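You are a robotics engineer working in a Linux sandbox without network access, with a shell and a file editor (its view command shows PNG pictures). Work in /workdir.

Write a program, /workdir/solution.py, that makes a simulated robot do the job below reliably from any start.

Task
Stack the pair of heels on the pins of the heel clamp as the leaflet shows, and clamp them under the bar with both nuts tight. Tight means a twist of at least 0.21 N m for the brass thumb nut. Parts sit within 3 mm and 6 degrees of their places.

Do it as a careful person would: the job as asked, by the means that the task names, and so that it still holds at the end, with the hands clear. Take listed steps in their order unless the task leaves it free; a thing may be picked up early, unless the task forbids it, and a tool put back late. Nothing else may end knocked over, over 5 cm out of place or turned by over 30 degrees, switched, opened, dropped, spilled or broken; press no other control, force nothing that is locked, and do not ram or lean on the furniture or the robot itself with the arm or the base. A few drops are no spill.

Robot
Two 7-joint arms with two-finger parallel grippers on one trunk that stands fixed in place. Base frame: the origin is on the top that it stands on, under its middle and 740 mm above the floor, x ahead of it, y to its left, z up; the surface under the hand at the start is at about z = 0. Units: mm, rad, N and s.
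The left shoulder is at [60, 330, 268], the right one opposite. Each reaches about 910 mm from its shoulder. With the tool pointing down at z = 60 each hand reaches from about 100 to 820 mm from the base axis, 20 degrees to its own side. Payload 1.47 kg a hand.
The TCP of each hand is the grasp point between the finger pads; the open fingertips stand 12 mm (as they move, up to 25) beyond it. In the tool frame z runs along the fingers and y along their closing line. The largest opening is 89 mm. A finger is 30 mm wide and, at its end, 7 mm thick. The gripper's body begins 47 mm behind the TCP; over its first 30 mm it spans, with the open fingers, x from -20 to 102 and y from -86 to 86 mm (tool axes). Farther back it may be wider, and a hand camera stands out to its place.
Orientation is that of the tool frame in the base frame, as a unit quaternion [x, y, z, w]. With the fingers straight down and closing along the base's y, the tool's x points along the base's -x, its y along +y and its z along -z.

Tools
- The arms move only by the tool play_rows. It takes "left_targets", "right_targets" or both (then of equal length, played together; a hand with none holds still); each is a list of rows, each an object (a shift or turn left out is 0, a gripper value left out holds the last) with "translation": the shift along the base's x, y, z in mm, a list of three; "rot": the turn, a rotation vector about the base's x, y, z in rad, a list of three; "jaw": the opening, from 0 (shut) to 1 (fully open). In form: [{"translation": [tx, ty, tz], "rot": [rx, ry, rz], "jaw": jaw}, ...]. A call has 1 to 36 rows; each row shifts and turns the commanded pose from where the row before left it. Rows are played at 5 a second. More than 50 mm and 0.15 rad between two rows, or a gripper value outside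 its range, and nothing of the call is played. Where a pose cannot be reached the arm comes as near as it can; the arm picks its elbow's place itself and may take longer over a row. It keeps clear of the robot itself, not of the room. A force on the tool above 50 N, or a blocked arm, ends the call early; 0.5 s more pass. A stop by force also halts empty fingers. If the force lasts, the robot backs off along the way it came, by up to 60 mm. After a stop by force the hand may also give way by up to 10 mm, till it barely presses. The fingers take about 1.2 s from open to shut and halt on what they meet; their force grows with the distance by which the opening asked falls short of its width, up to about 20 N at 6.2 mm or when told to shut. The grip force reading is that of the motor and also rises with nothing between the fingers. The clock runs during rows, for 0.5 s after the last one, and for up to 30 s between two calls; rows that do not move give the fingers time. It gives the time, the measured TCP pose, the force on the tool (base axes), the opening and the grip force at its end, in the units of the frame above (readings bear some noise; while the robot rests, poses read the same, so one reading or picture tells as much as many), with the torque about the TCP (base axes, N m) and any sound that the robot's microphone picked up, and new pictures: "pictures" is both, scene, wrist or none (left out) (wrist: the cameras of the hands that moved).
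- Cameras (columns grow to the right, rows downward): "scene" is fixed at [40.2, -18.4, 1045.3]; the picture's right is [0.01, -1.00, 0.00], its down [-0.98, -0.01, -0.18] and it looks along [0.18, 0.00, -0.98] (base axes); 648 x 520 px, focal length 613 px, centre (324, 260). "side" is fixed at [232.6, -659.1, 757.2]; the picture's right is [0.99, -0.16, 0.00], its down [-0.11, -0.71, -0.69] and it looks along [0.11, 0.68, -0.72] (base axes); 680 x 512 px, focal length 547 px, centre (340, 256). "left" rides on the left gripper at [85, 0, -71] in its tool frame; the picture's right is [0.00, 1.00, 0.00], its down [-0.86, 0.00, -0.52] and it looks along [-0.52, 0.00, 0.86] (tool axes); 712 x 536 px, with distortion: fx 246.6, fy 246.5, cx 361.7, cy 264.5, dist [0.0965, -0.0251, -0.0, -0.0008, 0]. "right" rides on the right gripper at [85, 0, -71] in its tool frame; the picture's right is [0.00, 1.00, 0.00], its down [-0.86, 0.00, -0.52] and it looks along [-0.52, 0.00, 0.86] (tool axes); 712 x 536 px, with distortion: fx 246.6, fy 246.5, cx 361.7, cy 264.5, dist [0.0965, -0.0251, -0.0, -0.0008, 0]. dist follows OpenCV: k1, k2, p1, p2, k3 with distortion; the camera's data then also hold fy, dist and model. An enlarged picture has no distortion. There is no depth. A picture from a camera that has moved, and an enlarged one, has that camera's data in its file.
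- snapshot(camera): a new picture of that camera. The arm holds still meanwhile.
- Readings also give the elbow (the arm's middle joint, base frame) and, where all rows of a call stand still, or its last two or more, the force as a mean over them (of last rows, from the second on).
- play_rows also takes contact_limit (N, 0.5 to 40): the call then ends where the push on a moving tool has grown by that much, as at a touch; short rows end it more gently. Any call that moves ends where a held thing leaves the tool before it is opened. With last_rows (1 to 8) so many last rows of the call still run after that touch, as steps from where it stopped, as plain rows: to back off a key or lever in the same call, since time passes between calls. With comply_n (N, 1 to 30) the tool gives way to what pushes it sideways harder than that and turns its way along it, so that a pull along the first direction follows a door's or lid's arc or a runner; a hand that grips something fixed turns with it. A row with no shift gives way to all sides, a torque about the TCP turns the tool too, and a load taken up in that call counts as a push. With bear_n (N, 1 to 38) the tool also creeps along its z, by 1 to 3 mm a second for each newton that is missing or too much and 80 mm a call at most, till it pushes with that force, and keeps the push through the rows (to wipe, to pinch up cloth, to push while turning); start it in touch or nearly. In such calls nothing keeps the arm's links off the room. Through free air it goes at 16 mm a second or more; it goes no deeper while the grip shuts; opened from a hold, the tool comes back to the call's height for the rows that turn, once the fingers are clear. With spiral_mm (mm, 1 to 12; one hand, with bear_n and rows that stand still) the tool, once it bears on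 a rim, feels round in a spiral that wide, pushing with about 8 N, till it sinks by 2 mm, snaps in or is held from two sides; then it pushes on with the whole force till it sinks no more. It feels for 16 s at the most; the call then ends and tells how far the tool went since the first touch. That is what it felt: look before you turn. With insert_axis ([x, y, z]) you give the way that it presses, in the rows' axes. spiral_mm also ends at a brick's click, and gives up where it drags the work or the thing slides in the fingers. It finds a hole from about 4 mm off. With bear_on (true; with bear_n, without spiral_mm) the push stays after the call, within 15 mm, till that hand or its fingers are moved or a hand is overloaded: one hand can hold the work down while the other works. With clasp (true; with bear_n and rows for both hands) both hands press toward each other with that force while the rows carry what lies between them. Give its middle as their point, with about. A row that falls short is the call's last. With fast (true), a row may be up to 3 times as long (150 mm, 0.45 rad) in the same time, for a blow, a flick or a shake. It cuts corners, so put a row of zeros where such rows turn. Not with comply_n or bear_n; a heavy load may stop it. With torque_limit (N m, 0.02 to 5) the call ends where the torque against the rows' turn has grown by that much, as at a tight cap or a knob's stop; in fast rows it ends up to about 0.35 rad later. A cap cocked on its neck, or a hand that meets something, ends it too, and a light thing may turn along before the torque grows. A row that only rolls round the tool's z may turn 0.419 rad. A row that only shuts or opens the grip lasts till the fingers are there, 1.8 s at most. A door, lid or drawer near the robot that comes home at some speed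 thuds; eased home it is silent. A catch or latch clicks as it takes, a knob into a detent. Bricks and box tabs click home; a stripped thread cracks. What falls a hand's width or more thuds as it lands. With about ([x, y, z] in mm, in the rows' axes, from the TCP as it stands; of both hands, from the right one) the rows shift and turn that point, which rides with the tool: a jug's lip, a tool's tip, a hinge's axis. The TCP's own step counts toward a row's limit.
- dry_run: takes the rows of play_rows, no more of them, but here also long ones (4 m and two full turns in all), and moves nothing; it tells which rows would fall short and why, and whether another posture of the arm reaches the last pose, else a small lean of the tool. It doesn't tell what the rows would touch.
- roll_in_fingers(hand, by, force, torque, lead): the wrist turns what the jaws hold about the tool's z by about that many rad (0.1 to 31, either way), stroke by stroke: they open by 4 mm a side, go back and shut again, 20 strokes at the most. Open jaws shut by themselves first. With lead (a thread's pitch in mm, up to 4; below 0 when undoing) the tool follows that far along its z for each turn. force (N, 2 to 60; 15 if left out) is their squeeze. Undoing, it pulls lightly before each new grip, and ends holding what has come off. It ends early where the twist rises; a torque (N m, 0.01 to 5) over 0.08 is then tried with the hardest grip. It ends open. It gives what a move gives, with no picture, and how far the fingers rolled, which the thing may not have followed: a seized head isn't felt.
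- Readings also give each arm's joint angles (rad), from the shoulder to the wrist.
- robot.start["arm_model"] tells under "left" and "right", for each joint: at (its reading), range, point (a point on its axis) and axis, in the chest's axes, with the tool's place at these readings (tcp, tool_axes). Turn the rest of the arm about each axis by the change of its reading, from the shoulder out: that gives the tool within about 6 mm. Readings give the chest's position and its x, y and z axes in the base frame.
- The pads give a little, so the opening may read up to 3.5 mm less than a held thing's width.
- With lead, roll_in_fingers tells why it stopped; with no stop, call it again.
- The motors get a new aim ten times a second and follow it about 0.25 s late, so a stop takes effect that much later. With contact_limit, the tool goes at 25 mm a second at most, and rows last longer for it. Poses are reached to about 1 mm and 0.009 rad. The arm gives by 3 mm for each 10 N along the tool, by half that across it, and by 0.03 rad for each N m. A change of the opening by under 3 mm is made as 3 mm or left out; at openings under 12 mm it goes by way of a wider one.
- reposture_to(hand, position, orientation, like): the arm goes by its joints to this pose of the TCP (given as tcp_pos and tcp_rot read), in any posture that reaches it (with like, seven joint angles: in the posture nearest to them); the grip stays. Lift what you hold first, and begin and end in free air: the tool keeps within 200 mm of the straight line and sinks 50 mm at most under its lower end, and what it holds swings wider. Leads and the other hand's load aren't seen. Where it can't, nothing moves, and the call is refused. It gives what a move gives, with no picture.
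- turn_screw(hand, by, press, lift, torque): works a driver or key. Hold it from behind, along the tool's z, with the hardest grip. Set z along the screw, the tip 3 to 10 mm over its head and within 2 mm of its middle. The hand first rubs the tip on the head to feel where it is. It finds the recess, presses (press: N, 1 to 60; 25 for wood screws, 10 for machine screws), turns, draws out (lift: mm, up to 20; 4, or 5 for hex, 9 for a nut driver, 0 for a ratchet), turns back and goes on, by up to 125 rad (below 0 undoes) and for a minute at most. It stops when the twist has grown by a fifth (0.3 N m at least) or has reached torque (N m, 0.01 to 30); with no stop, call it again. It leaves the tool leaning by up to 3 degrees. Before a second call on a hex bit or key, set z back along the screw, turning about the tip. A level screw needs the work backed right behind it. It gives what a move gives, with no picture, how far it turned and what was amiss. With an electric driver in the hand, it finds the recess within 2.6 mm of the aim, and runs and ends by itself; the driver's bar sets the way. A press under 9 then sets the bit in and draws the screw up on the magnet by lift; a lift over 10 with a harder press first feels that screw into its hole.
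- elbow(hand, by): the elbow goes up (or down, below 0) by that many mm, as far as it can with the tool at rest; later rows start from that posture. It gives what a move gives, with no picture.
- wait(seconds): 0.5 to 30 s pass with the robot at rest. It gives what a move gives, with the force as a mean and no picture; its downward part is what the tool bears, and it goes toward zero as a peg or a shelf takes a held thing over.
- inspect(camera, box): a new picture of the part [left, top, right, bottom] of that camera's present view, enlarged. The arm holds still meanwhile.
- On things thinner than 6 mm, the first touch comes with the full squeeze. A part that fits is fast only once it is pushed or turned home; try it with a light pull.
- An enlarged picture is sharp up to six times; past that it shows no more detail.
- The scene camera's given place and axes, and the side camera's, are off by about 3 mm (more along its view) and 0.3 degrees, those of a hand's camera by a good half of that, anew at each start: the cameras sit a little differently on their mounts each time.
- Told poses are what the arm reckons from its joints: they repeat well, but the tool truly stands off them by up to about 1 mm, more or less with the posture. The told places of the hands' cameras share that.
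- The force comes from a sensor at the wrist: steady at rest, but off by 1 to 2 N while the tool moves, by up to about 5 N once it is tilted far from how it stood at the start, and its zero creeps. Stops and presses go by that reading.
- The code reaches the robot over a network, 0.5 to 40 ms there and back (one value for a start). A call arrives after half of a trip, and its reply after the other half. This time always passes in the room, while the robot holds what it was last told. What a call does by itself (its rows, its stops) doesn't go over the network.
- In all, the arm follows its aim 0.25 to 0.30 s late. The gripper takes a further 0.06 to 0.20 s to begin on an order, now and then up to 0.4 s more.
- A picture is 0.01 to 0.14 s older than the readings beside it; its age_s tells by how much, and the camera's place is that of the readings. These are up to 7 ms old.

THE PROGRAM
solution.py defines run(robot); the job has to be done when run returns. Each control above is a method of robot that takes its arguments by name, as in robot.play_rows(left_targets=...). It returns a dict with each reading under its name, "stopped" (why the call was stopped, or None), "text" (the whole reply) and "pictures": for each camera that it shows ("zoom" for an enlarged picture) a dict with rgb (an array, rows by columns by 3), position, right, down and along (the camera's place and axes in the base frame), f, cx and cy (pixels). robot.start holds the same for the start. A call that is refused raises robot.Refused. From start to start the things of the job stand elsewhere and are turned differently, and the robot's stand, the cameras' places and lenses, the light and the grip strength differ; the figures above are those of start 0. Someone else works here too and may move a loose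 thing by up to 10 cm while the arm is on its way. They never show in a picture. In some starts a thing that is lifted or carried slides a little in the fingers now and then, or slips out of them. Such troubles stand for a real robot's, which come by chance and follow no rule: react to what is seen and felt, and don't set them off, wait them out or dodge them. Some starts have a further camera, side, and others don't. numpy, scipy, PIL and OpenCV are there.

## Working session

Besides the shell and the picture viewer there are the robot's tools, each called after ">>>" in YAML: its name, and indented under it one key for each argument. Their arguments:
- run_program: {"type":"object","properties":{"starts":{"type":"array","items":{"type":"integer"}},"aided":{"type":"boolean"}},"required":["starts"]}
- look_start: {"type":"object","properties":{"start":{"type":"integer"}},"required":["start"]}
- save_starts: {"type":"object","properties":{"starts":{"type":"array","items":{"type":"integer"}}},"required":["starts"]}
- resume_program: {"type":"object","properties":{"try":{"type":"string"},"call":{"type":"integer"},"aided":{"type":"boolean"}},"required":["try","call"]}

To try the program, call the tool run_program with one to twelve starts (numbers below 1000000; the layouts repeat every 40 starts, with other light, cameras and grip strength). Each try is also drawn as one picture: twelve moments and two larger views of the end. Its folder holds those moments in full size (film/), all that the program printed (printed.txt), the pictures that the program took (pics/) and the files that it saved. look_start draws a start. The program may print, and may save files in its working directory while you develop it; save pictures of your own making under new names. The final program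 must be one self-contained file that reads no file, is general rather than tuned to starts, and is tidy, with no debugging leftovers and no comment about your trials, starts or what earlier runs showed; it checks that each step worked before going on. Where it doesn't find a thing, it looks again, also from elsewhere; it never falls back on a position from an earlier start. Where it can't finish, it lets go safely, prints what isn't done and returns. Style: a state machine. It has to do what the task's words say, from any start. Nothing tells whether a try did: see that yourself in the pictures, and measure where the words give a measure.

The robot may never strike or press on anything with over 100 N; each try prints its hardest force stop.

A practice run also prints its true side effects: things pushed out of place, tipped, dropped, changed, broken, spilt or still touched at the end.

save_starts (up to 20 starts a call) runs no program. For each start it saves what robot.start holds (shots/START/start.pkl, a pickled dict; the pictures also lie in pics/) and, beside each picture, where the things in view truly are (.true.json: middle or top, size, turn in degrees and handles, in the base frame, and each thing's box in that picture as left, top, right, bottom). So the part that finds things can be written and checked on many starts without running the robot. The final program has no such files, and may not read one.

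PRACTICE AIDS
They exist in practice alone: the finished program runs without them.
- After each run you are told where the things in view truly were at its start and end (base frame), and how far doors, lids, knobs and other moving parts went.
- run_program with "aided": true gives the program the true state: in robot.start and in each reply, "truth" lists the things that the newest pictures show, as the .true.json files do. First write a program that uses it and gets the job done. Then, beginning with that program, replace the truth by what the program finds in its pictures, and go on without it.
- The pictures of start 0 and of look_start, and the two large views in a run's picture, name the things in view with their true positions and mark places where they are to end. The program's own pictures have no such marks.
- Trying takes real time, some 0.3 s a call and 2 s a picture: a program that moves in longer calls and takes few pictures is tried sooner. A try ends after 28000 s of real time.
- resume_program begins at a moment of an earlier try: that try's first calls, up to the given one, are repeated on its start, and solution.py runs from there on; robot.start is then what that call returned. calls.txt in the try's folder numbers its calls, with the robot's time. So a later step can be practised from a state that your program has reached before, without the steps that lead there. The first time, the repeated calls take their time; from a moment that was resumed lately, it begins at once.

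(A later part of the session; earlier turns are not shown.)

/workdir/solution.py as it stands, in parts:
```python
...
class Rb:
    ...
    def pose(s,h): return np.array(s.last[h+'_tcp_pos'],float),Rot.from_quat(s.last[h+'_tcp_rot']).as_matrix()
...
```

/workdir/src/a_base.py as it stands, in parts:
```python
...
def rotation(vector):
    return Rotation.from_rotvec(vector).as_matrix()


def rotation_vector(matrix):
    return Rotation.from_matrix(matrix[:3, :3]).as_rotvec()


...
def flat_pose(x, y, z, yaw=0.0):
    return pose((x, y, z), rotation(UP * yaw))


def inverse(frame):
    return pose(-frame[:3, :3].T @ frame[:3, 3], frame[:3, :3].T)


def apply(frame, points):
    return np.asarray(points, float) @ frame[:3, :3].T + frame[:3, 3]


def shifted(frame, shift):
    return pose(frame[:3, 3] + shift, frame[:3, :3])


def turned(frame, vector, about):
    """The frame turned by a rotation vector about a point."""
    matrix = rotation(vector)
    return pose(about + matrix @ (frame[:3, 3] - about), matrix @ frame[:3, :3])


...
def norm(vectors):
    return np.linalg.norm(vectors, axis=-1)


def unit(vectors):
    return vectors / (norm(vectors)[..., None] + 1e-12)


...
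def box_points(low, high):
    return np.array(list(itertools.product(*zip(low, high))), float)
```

```bash
cd /workdir
cat > src/b_solid.py <<'E'


class Solid:
    """A convex prism: an anticlockwise outline between two heights, set in a frame."""

    def __init__(self, outline, bottom, top, frame=np.eye(4)):
        outline = np.asarray(outline, float)
        self.outline, self.bottom, self.top, self.frame = outline, bottom, top, frame
        along = unit(np.roll(outline, -1, 0) - outline)
        sides = np.column_stack([along[:, 1], -along[:, 0], np.zeros(len(outline))])
        offsets = np.r_[(sides[:, :2] * outline).sum(1), top, -bottom]
        self.normals = np.vstack([sides, UP, -UP]) @ frame[:3, :3].T
        self.offsets = offsets + self.normals @ frame[:3, 3]
        self.corners = apply(frame, [(x, y, z) for z in (bottom, top) for x, y in outline])

    def placed(self, frame):
        return Solid(self.outline, self.bottom, self.top, frame @ self.frame)

    def gap(self, points):
        """How far points lie outside (a lower bound; below 0 inside)."""
        return (points @ self.normals.T - self.offsets).max(-1)

    def crossed(self, starts, ends, margin=0.0):
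        """Which of the segments pass through the solid, grown by a margin."""
        room = self.offsets + margin - starts @ self.normals.T
        rate = (ends - starts) @ self.normals.T
        where = room / np.where(np.abs(rate) < 1e-9, 1e-9, rate)
        enter = np.where(rate <= -1e-9, where, 0.0).max(-1)
        leave = np.where(rate > -1e-9, where, 1.0).min(-1)
        return enter < leave


def circle(radius, centre=(0, 0), count=24):
    angles = np.arange(count) * 2 * np.pi / count
    return np.column_stack([np.cos(angles), np.sin(angles)]) * radius + centre


def rectangle(x_low, x_high, y_low, y_high):
    return np.array([(x_low, y_low), (x_high, y_low), (x_high, y_high), (x_low, y_high)], float)


def segment_distance(a, b, c, d):
    """Distance between the segments a-b and c-d."""
    u, v, w = b - a, d - c, a - c
    uu, vv, uv, uw, vw = (np.einsum("...k,...k", x, y)
                          for x, y in ((u, u), (v, v), (u, v), (u, w), (v, w)))
    s = np.clip((uv * vw - vv * uw) / (uu * vv - uv * uv + 1e-6), 0, 1)
    t = np.clip((uv * s + vw) / (vv + 1e-6), 0, 1)
    s = np.clip((uv * t - uw) / (uu + 1e-6), 0, 1)
    return norm(w + s[..., None] * u - t[..., None] * v)


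# --------------------------------------------------------------------------- the gripper

FULL_OPENING = 89.0
FINGER_HALF_WIDTH = 15.0


def tip_depth(opening):
    """How far the fingertips stand beyond the TCP; the fingers swing on 55 mm links."""
    return np.sqrt(55.0 ** 2 - (opening / 2 - 9.0) ** 2) - 30.0


def finger_solids(opening):
    """Both fingers with their links and the gripper's body, in the tool frame."""
    half, tip = opening / 2, tip_depth(opening)
    solids = [Solid(rectangle(-28, 28, -55, 55), -120, -46)]
    for side in (1, -1):
        for half_x, inner, outer, bottom, top in ((15, 0, 7, tip - 42, tip), (10, 0, 15, tip - 50, tip - 10),
                                                  (14, 2, 24, -50, tip - 34), (10, 14, 46, -60, tip - 46)):
            low, high = sorted((side * (half + inner), side * (half + outer)))
            solids.append(Solid(rectangle(-half_x, half_x, low, high), bottom, top))
    return solids


def finger_points(opening):
    """Points on the skin of the fingers, in the tool frame."""
    half, tip = opening / 2, tip_depth(opening)
    rings = ((15, 0, 0), (15, 7, 0), (15, 7, 6), (15, 0, 10), (10, 15, 10), (15, 7, 22), (10, 15, 24),
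             (13, 24, 36), (10, 44, 62))
    return np.array([(x, side * (half + out), tip - up) for side in (1, -1) for half_x, out, up in rings
                     for x in np.linspace(-half_x, half_x, 5)])
E
cat > src/c_arm.py <<'E'


# --------------------------------------------------------------------------- the arms

# The left arm is the mirror image of the right one, so one chain serves both.
MIRROR = {"left": np.array([1.0, -1.0, 1.0]), "right": np.ones(3)}
SHOULDER = np.array([60.0, -330.0, 268.0])
LINKS = np.array([(0, 0, 0), (0, 0, 0), (0, 0, 0), (52.5, 0, 293), (-77.5, 0, 342.5), (0, 0, 0), (-76, 0, 97)])
FLANGE_TO_TCP = 150.0
FLANGE_TO_TOOL = np.diag([-1.0, -1.0, 1.0])
JOINT_LOW = np.array([-3.054, -2.024, -3.054, -0.052, -3.054, -1.658, -3.054]) + 0.06
JOINT_HIGH = np.array([3.054, 2.059, 3.054, 3.159, 3.054, 3.106, 3.054]) - 0.06

# Capsules: link (7 is the tool), one end, the other end, radius.
ARM_CAPSULES = (
    (0, (0, 0, -268), (0, 0, -190), 61), (0, (0, 0, -190), (0, 0, -40), 49),
    (0, (-80, -20, -235), (-80, 20, -235), 22), (1, (0, -15, 0), (0, 60, 0), 50),
    (2, (0, 78, 0), (0, 78, 110), 48), (2, (0, 0, 110), (0, 78, 110), 49), (2, (0, 0, 110), (0, 0, 215), 46),
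    (3, (0, 0, 215), (52, 0, 293), 47), (3, (52, -10, 293), (52, 28, 293), 48),
    (4, (0, -66, 0), (-77, -66, 85), 46), (4, (-77, -66, 85), (-77, 0, 85), 46), (4, (-77, 0, 85), (-77, 0, 180), 45),
    (5, (0, 0, -165), (0, -62, -85), 38), (5, (0, -62, -85), (0, -62, 0), 38),
    (6, (0, -20, 0), (0, 25, 0), 40), (6, (0, 0, 0), (-76, 0, 0), 40), (6, (-76, 0, -25), (-76, 0, 97), 42),
    (7, (0, -20, -140), (0, -20, -80), 37), (7, (0, 20, -140), (0, 20, -80), 37),
    (7, (-46, 0, -105), (-46, 0, -92), 25), (7, (88, -8, -78), (88, 8, -78), 21),
    (7, (35, 0, -120), (85, 0, -85), 8), (7, (0, -75, -52), (0, 75, -52), 13), (7, (0, -42, 2), (0, 42, 2), 16),
)
TRUNK_CAPSULES = (((0, 0, 0), (0, 0, 80), 54), ((-90, 0, 115), (62, 0, 115), 42),
                  ((0, 0, 130), (-220, 0, 950), 30), ((-230, -60, 1000), (-230, 60, 1000), 110))
CAPSULE_LINK, CAPSULE_A, CAPSULE_B, CAPSULE_R = (np.array(column) for column in zip(*ARM_CAPSULES))
TRUNK_A, TRUNK_B, TRUNK_R = (np.array(column, float) for column in zip(*TRUNK_CAPSULES))
SELF_PAIRS = np.nonzero(CAPSULE_LINK[None] - CAPSULE_LINK[:, None] >= np.where(CAPSULE_LINK < 4, 4, 3))
FINGER_CAPSULE = len(ARM_CAPSULES) - 1


def joint_turn(angles, joint):
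    """Rotation matrices of a joint: the even ones turn about z, the odd ones about y."""
    i, j = (2, 0) if joint % 2 else (0, 1)
    matrices = np.tile(np.eye(3), np.shape(angles) + (1, 1))
    matrices[..., i, i] = matrices[..., j, j] = np.cos(angles)
    matrices[..., j, i] = np.sin(angles)
    matrices[..., i, j] = -np.sin(angles)
    return matrices


def link_frames(joints):
    """Origins and axes of the right arm's base, its links 1 to 6 and its tool."""
    joints = np.asarray(joints, float)
    origins = [np.broadcast_to(SHOULDER, joints.shape[:-1] + (3,))]
    axes = [np.broadcast_to(np.eye(3), joints.shape[:-1] + (3, 3))]
    for joint, link in enumerate(LINKS):
        origins.append(origins[-1] + axes[-1] @ link)
        axes.append(axes[-1] @ joint_turn(joints[..., joint], joint))
    origins[7] = origins[7] + FLANGE_TO_TCP * axes[7][..., 2]
    axes[7] = axes[7] @ FLANGE_TO_TOOL
    return np.stack(origins, -2), np.stack(axes, -3)


def mirrored(hand, frame):
    signs = np.r_[MIRROR[hand], 1.0]
    return frame * np.outer(signs, signs)


def tool_pose(hand, joints):
    origins, axes = link_frames(joints)
    return mirrored(hand, pose(origins[7], axes[7]))


def arm_capsules(hand, joints):
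    origins, axes = link_frames(joints)
    origins, axes = origins[..., CAPSULE_LINK, :], axes[..., CAPSULE_LINK, :, :]
    return [(origins + (axes @ ends[..., None])[..., 0]) * MIRROR[hand] for ends in (CAPSULE_A, CAPSULE_B)]


def postures(hand, tool):
    """The elbow-up postures that reach a tool pose, sampled over the last joint's angle."""
    tool = mirrored(hand, tool)
    q7, bend, flip = (grid.ravel() for grid in np.meshgrid(np.arange(-2.99, 2.99, 0.006), (1, -1), (1, -1)))
    wrist_axes = tool[:3, :3] @ FLANGE_TO_TOOL @ joint_turn(-q7, 6)
    reach = tool[:3, 3] - FLANGE_TO_TCP * tool[:3, 2] - wrist_axes @ LINKS[6] - SHOULDER
    line, upper, fore = unit(reach), norm(LINKS[3]), norm(LINKS[4])
    with np.errstate(invalid="ignore", divide="ignore"):
        q4 = (np.arccos((norm(reach) ** 2 - upper ** 2 - fore ** 2) / (2 * upper * fore))
              + np.arctan2(LINKS[3, 0], LINKS[3, 2]) - np.arctan2(LINKS[4, 0], LINKS[4, 2]))
        in_plane = LINKS[3] + joint_turn(q4, 3) @ LINKS[4]
        slope = np.arctan2(in_plane[:, 0], in_plane[:, 2])
        # The arm's plane swivels about the line to the wrist till the forearm is square to joint 6.
        share = (line * wrist_axes[:, :, 1]).sum(1)
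        across = wrist_axes[:, :, 1] - share[:, None] * line
        cosine = -share / norm(across) / np.tan(q4 - slope)
        sine = bend * np.sqrt(1 - cosine ** 2)
        square = cosine[:, None] * unit(across) + sine[:, None] * np.cross(line, unit(across))
        y3 = np.cross(line, square)
        z3 = np.cos(slope)[:, None] * line - np.sin(slope)[:, None] * square
        upper_axes = np.stack([np.cross(y3, z3), y3, z3], -1)
        rest = np.swapaxes(upper_axes @ joint_turn(q4, 3), 1, 2) @ wrist_axes
        joints = np.column_stack([
            np.arctan2(flip * z3[:, 1], flip * z3[:, 0]), flip * np.arccos(np.clip(z3[:, 2], -1, 1)),
            np.arctan2(flip * y3[:, 2], -flip * upper_axes[:, 2, 0]), q4,
            np.arctan2(-rest[:, 0, 1], rest[:, 1, 1]), np.arctan2(-rest[:, 2, 0], rest[:, 2, 2]), q7])
        elbow_up = ((upper_axes @ LINKS[3])[:, 2] > 70) & (np.abs(y3[:, 2]) < 0.62)
        return joints[elbow_up & in_range(joints)]


def in_range(joints):
    return ((joints > JOINT_LOW) & (joints < JOINT_HIGH)).all(-1)


def awkwardness(joints):
    """A cost that favours an upright arm plane and joints far from their ends."""
    swivel = link_frames(joints)[1][..., 3, 2, 1]
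    room = np.minimum(joints - JOINT_LOW, JOINT_HIGH - joints)
    return (4 * swivel ** 2 + 0.25 * joints[..., 2] ** 2 + 0.1 * np.abs(joints[..., 4])
            + 6 * (np.maximum(0.35 - room, 0) ** 2).sum(-1) + 3 * np.maximum(0.8 - joints[..., 3], 0))


def follow(hand, joints, tool):
    """The postures that reach a nearby tool pose by the least change from the given ones."""
    tool = mirrored(hand, tool)
    joints = np.array(joints, float)
    for _ in range(4):
        origins, axes = link_frames(joints)
        spins = np.stack([axes[:, joint + 1, :, 1 if joint % 2 else 2] for joint in range(7)], 1)
        jacobian = np.concatenate([np.cross(spins, origins[:, 7:] - origins[:, 1:]) / 300, spins], 2)
        turn = Rotation.from_matrix(tool[:3, :3] @ np.swapaxes(axes[:, 7], 1, 2)).as_rotvec()
        error = np.column_stack([(tool[:3, 3] - origins[:, 7]) / 300, turn])
        square = np.swapaxes(jacobian, 1, 2) @ jacobian + 1e-4 * np.eye(6)
        joints += (jacobian @ np.linalg.solve(square, error[..., None]))[..., 0]
    return joints, norm(error) < 0.003


def between(start, end, step=25.0, turn_step=0.2, about=np.zeros(3)):
    """Poses from start (left out) to end, along which a point of the tool runs straight."""
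    shift = apply(end, about) - apply(start, about)
    turn = rotation_vector(end @ inverse(start))
    count = int(max(1, np.ceil(norm(shift) / step), np.ceil(norm(turn) / turn_step)))
    return [shifted(turned(start, turn * k / count, apply(start, about)), shift * k / count)
            for k in range(1, count + 1)]


@dataclass
class Room:
    """What the arms have to keep clear of."""
    low: np.ndarray = field(default_factory=lambda: np.array([-330.0, -900.0, 28.0]))
    high: np.ndarray = field(default_factory=lambda: np.array([565.0, 540.0, 900.0]))
    solids: list = field(default_factory=list)
    travel_height: float = 80.0


class Planner:
    """Postures and routes for one arm, with the other arm at rest."""

    def __init__(self, hand, room, other_joints, load=None):
        """load: points of what the hand holds, in the tool frame."""
        self.hand, self.room = hand, room
        ends = arm_capsules(OTHER[hand], other_joints)
        self.fixed = (np.vstack([ends[0], TRUNK_A]), np.vstack([ends[1], TRUNK_B]),
                      np.r_[CAPSULE_R + np.where(CAPSULE_LINK < 2, 0, 20), TRUNK_R + 5])
        self.tips = box_points((-15, -52, 0), (15, 52, 25))
        self.load = load

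    def clearance(self, joints, travelling=False):
        """The least gap to the robot itself and to the room, for each posture."""
        a, b = arm_capsules(self.hand, joints)
        i, j = SELF_PAIRS
        gaps = [(segment_distance(a[:, i], b[:, i], a[:, j], b[:, j]) - CAPSULE_R[i] - CAPSULE_R[j]).min(1)]
        moving = CAPSULE_LINK > 1
        a_moving, b_moving, radii = a[:, moving], b[:, moving], CAPSULE_R[moving]
        to_fixed = segment_distance(a_moving[:, :, None], b_moving[:, :, None], *self.fixed[:2])
        gaps.append((to_fixed - radii[:, None] - self.fixed[2]).min((1, 2)))
        body = slice(None, None if travelling else -1)
        points = np.concatenate([a_moving[:, body], b_moving[:, body], (a_moving + b_moving)[:, body] / 2], 1)
        radii = np.tile(radii[body], 3)
        inside = np.minimum(points - self.room.low, self.room.high - points).min(2)
        gaps.append((inside - radii).min(1) + 8)
        gaps += [(solid.gap(points) - radii).min(1) for solid in self.room.solids]
        origins, axes = link_frames(joints)
        carried = self.tips if self.load is None else np.vstack([self.tips, self.load])
        carried = ((carried * MIRROR[self.hand]) @ np.swapaxes(axes[:, 7], 1, 2) + origins[:, 7:]) * MIRROR[self.hand]
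        if travelling:
            gaps.append(carried[..., 2].min(1) - self.room.travel_height + 8)
            gaps += [solid.gap(carried).min(1) for solid in self.room.solids]
        if self.load is not None:
            own, load = CAPSULE_LINK < 4, carried[:, len(self.tips):, None]
            gaps.append((segment_distance(load, load, a[:, None, own], b[:, None, own]) - CAPSULE_R[own]).min((1, 2)))
            gaps.append((segment_distance(load, load, *self.fixed[:2]) - self.fixed[2]).min((1, 2)))
        return np.min(gaps, 0)

    def posture_for(self, poses, near=None, about=np.zeros(3)):
        """The best postures that can run through the poses in straight lines.

        Gives a list of (cost, posture at the last pose), which is empty where none can."""
        joints = postures(self.hand, poses[0])
        if not len(joints):
            return []
        costs = awkwardness(joints)
        if near is not None:
            costs = costs + 0.15 * np.abs(joints - near).max(1) + 0.02 * np.abs(joints - near).sum(1)
        order = np.argsort(costs)
        kept = order[np.sort(np.unique(np.round(joints[order] / 0.3), axis=0, return_index=True)[1])][:70]
        joints, costs = joints[kept], costs[kept]
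        gaps = self.clearance(joints)
        best = np.argsort(costs + np.maximum(30 - gaps, 0) / 15 + 99 * (gaps < 8))[:12]
        joints, costs, gaps = joints[best], costs[best], gaps[best]
        steps = [step for one, two in zip(poses, poses[1:]) for step in between(one, two, 30, 0.25, about)]
        for step in steps:
            good = gaps >= 8
            if not good.any():
                return []
            joints, reached = follow(self.hand, joints[good], step)
            costs = costs[good]
            gaps = np.where(reached & in_range(joints), np.minimum(gaps[good], self.clearance(joints)), 0)
        costs = costs + np.maximum(30 - gaps, 0) / 15
        return [(costs[k], joints[k]) for k in np.argsort(costs) if gaps[k] >= 8]

    def is_free(self, start, end, least):
        """Whether the straight way in joint space is clear; least(posture) gives the gap needed."""
        joints = np.linspace(start, end, int(np.abs(end - start).max() / 0.05) + 2)
        return bool((self.clearance(joints, travelling=True) >= least(joints)).all())

    def route(self, start, goal):
        """Postures through which the arm gets from start to goal, or None."""
        ends = np.array([start, goal])
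        end_gaps = self.clearance(ends, travelling=True)

        def least(joints):
            away = np.abs(joints[:, None] - ends).max(2)
            return np.minimum((np.minimum(end_gaps, 9) - 2 + 25 * np.maximum(away - 0.25, 0)).min(1), 18)

        if self.is_free(start, goal, least):
            return [goal]
        random = np.random.default_rng(0)
        trees = [[(start, None)], [(goal, None)]]
        for attempt in range(500):
            spread = np.array([0.5, 0.3, 0.3, 0.4, 0.5, 0.4, 1.0]) * (0.3 + attempt / 200)
            via = start + (goal - start) * random.uniform(0, 1, 7) ** random.choice([0.3, 1, 3])
            via = np.clip(via + spread * random.normal(size=7), JOINT_LOW, JOINT_HIGH)
            if self.clearance(via[None], travelling=True)[0] < 22:
                continue
            nearest = [min(tree, key=lambda node: norm(node[0] - via)) for tree in trees]
            joined = [self.is_free(node[0], via, least) for node in nearest]
            if all(joined):
                way = ancestors(nearest[0])[::-1] + [via] + ancestors(nearest[1])
                return self.tightened(way, least)[1:]
            for tree, node, free in zip(trees, nearest, joined):
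                if free:
                    tree.append((via, node))
        return None

    def tightened(self, way, least):
        """A route with needless postures dropped and the others drawn toward their neighbours."""
        k = 1
        while k < len(way) - 1:
            if self.is_free(way[k - 1], way[k + 1], least):
                del way[k]
                continue
            for joint, share in itertools.product(range(7), (1.0, 0.5)):
                via = way[k].copy()
                via[joint] += share * ((way[k - 1][joint] + way[k + 1][joint]) / 2 - via[joint])
                if self.is_free(way[k - 1], via, least) and self.is_free(via, way[k + 1], least):
                    way[k] = via
            k += 1
        return way

    def legs(self, start, end):
        """A straight way in joint space, cut so that the tool runs fairly straight on each leg."""
        path = link_frames(np.linspace(start, end, 15))[0][:, 7]
        bulge = segment_distance(path, path, path[0], path[-1]).max()
        if bulge < 110 and path[:, 2].min() > min(path[0, 2], path[-1, 2]) - 25:
            return [end]
        return self.legs(start, (start + end) / 2) + self.legs((start + end) / 2, end)


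def ancestors(node):
    return [] if node is None else [node[0]] + ancestors(node[1])
E
cat > build.sh <<'E'
#!/bin/bash
# usage: build.sh [extra dev file]
cd /workdir; cat src/[a-y]_*.py > dev/core.py
if [ -n "$1" ]; then cat dev/core.py "$@" > solution.py; else cat dev/core.py src/z_run.py > solution.py; fi
E
chmod +x build.sh; cat src/[a-y]_*.py > dev/core.py
cat > dev/t2.py <<'E'
import sys;sys.path.insert(0,'dev')
from core import *
import time,pickle
np.set_printoptions(precision=2,suppress=True,linewidth=150)
def down(x,y,z,yaw,lean=0): return flat_pose(x,y,z,np.radians(yaw))@pose(matrix=np.diag([1,-1,-1.])@rotation([0,np.radians(lean),0]))
s=pickle.load(open('shots/0/start.pkl','rb'))
print(tool_pose('left',s['left_joint angles']),s['left_tcp_pos'])
P=Planner('right',Room(),np.array([0,-.5,0,1.9,0,1.7,0]))
for r,z in ((300,35),(200,35),(145,35),(117,80),(104,27)):
  for yaw,lean in ((0,0),(45,0),(90,0),(0,-20),(45,-20),(135,20)):
    t=time.time();T=down(60+r,-330,z,yaw,lean);o=P.posture_for([T,shifted(T,UP*80)],np.array([0,-.5,0,2.3,0,1.3,0]))
    t1=time.time()-t;t=time.time()
    w=P.route(np.array([-.7,0,0,2.2,0,.94,1]),o[0][1]) if o else None
    print(r,yaw,lean,len(o),o[0] if o else '',round(t1,2),w and len(w),round(time.time()-t,2))
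E
python3 dev/t2.py
```

```text
[[ -1.    -0.     0.   408.24]
 [ -0.     1.    -0.   218.1 ]
 [ -0.    -0.    -1.   314.32]
 [  0.    -0.     0.     1.  ]] [408.0, 218.0, 314.3]
300 0 0 12 (np.float64(0.23655019939736766), array([-0.01, -0.41,  0.01,  2.79,  0.  ,  0.76, -0.  ])) 0.09 1 0.01
300 45 0 12 (np.float64(0.2524983768775767), array([-0.01, -0.41,  0.01,  2.79,  0.01,  0.76, -0.79])) 0.07 1 0.01
300 90 0 12 (np.float64(0.3698785422104338), array([ 0.01, -0.41, -0.01,  2.79, -0.01,  0.76, -1.57])) 0.07 1 0.02
300 0 -20 12 (np.float64(0.11564492738186137), array([ 0.02, -0.11, -0.02,  2.49, -0.  ,  1.12,  0.  ])) 0.06 1 0.01
300 45 -20 12 (np.float64(0.15697950629654045), array([ 0.11, -0.17,  0.03,  2.56, -0.23,  1.05, -0.5 ])) 0.06 1 0.01
300 135 20 12 (np.float64(0.568128450237432), array([-0.22, -0.17,  0.08,  2.56,  0.25,  1.06, -2.66])) 0.06 2 0.34
200 0 0 12 (np.float64(1.6662808513205967), array([ 2.07,  0.38, -2.28,  2.65, -2.74, -0.79,  2.6 ])) 0.06 2 0.43
200 45 0 11 (np.float64(1.6505700699530312), array([ 2.07,  0.38, -2.28,  2.65, -2.74, -0.79,  1.81])) 0.06 2 0.38
200 90 0 12 (np.float64(1.634862235150676), array([ 2.07,  0.38, -2.28,  2.65, -2.74, -0.79,  1.03])) 0.06 2 0.46
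200 0 -20 12 (np.float64(0.23088230503672846), array([-0.01, -0.48,  0.01,  2.81,  0.  ,  1.16, -0.  ])) 0.06 1 0.01
200 45 -20 12 (np.float64(0.4037615670748333), array([ 0.19, -0.56,  0.01,  2.87, -0.21,  1.13, -0.47])) 0.05 1 0.01
200 135 20 12 (np.float64(0.8047892618947223), array([-0.02, -0.57, -0.19,  2.87,  0.11,  1.12, -2.59])) 0.05 1 0.02
145 0 0 12 (np.float64(1.7029358783144226), array([ 0.9 , -0.57, -0.61,  2.83,  2.71, -0.84, -2.48])) 0.06 2 0.37
145 45 0 11 (np.float64(1.5326989261054373), array([ 0.72, -0.51, -0.5 ,  2.82,  2.81, -0.81,  2.87])) 0.06 2 0.23
145 90 0 0  0.04 None 0.0
145 0 -20 12 (np.float64(0.7622730820404683), array([-0.  , -0.75,  0.  ,  2.97,  0.  ,  1.27, -0.  ])) 0.07 1 0.01
145 45 -20 8 (np.float64(1.4344581149433655), array([ 0.69, -0.92, -0.46,  3.  , -0.48,  1.39, -0.15])) 0.06 1 0.01
145 135 20 6 (np.float64(1.0082419060259558), array([ 0.23, -0.09, -0.53,  2.63, -2.99, -0.91,  0.38])) 0.06 3 0.46
117 0 0 0  0.02 None 0.0
117 45 0 0  0.05 None 0.0
117 90 0 0  0.02 None 0.0
117 0 -20 12 (np.float64(1.9044554687330093), array([ 0.42, -1.06, -0.39,  2.93, -0.25,  1.59,  0.32])) 0.05 1 0.01
117 45 -20 5 (np.float64(2.8924058709850478), array([ 0.34, -0.29,  0.02,  2.67,  2.98, -1.08,  2.81])) 0.04 2 0.23
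117 135 20 0  0.05 None 0.0
104 0 0 0  0.03 None 0.0
104 45 0 0  0.03 None 0.0
104 90 0 0  0.03 None 0.0
104 0 -20 1 (np.float64(2.5419247930769746), array([ 1.94,  0.3 , -2.08,  2.73, -2.9 , -0.93,  2.75])) 0.05 3 0.99
104 45 -20 0  0.03 None 0.0
104 135 20 0  0.04 None 0.0
```

```bash
cd /workdir; ls -la . src dev runs view | head -150; cat build.sh
```

```text
.:
total 56
drwxr-xr-x  9 agent agent 4096 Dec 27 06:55 .
drwxr-xr-x 22 root  root  4096 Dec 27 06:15 ..
-rwxr-xr-x  1 agent agent  202 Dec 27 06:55 build.sh
drwxr-xr-x  2 agent agent 4096 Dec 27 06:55 dev
drwxr-xr-x  2 agent agent 4096 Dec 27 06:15 pics
drwxr-xr-x  7 agent agent 4096 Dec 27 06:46 runs
drwxr-xr-x 42 agent agent 4096 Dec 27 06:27 shots
-rw-r--r--  1 agent agent 9308 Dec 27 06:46 solution.py
drwxr-xr-x  2 agent agent 4096 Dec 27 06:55 src
drwxr-xr-x  3 agent agent 4096 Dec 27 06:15 start0
drwxr-xr-x  2 agent agent 4096 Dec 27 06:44 view

dev:
total 88
drwxr-xr-x 2 agent agent  4096 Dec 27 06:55 .
drwxr-xr-x 9 agent agent  4096 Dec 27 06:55 ..
-rw-r--r-- 1 agent agent 20540 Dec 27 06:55 core.py
-rw-r--r-- 1 agent agent  2038 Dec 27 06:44 hull.py
-rw-r--r-- 1 agent agent   820 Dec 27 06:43 kin0.py
-rw-r--r-- 1 agent agent  3947 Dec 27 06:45 kin1.py
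-rw-r--r-- 1 agent agent  2641 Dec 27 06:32 lib0.py
-rw-r--r-- 1 agent agent   684 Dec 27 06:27 montage.py
-rw-r--r-- 1 agent agent  1366 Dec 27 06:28 plan.py
-rw-r--r-- 1 agent agent  2092 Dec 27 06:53 shape1.py
-rw-r--r-- 1 agent agent   827 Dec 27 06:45 t1.py
-rw-r--r-- 1 agent agent   882 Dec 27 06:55 t2.py
-rw-r--r-- 1 agent agent   905 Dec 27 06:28 truth.py
-rw-r--r-- 1 agent agent   802 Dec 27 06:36 v1.py
-rw-r--r-- 1 agent agent   565 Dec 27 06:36 v2.py
-rw-r--r-- 1 agent agent  1151 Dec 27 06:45 v3.py
-rw-r--r-- 1 agent agent  1075 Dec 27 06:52 v4.py

runs:
total 28
drwxr-xr-x 7 agent agent 4096 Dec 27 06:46 .
drwxr-xr-x 9 agent agent 4096 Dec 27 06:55 ..
drwxr-xr-x 4 agent agent 4096 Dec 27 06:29 003_start0
drwxr-xr-x 4 agent agent 4096 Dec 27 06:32 004_start0
drwxr-xr-x 4 agent agent 4096 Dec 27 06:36 005_start0
drwxr-xr-x 4 agent agent 4096 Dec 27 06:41 006_start2
drwxr-xr-x 4 agent agent 4096 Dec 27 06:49 007_start20

src:
total 32
drwxr-xr-x 2 agent agent  4096 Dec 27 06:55 .
drwxr-xr-x 9 agent agent  4096 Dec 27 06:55 ..
-rw-r--r-- 1 agent agent  2269 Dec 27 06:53 a_base.py
-rw-r--r-- 1 agent agent  3687 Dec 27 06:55 b_solid.py
-rw-r--r-- 1 agent agent 14584 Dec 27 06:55 c_arm.py

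view:
total 24516
drwxr-xr-x 2 agent agent    4096 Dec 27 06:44 .
drwxr-xr-x 9 agent agent    4096 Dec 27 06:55 ..
-rw-r--r-- 1 agent agent 2218513 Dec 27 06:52 a.png
-rw-r--r-- 1 agent agent 1724423 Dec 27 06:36 b.png
-rw-r--r-- 1 agent agent  498688 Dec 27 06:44 left.png
-rw-r--r-- 1 agent agent 4855275 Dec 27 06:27 m0.png
-rw-r--r-- 1 agent agent 5074496 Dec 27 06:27 m1.png
-rw-r--r-- 1 agent agent 5121950 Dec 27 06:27 m2.png
-rw-r--r-- 1 agent agent 4925129 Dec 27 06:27 m3.png
-rw-r--r-- 1 agent agent  168785 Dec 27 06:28 plan.png
-rw-r--r-- 1 agent agent  490457 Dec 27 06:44 right.png
#!/bin/bash
# usage: build.sh [extra dev file]
cd /workdir; cat src/[a-y]_*.py > dev/core.py
if [ -n "$1" ]; then cat dev/core.py "$@" > solution.py; else cat dev/core.py src/z_run.py > solution.py; fi
```

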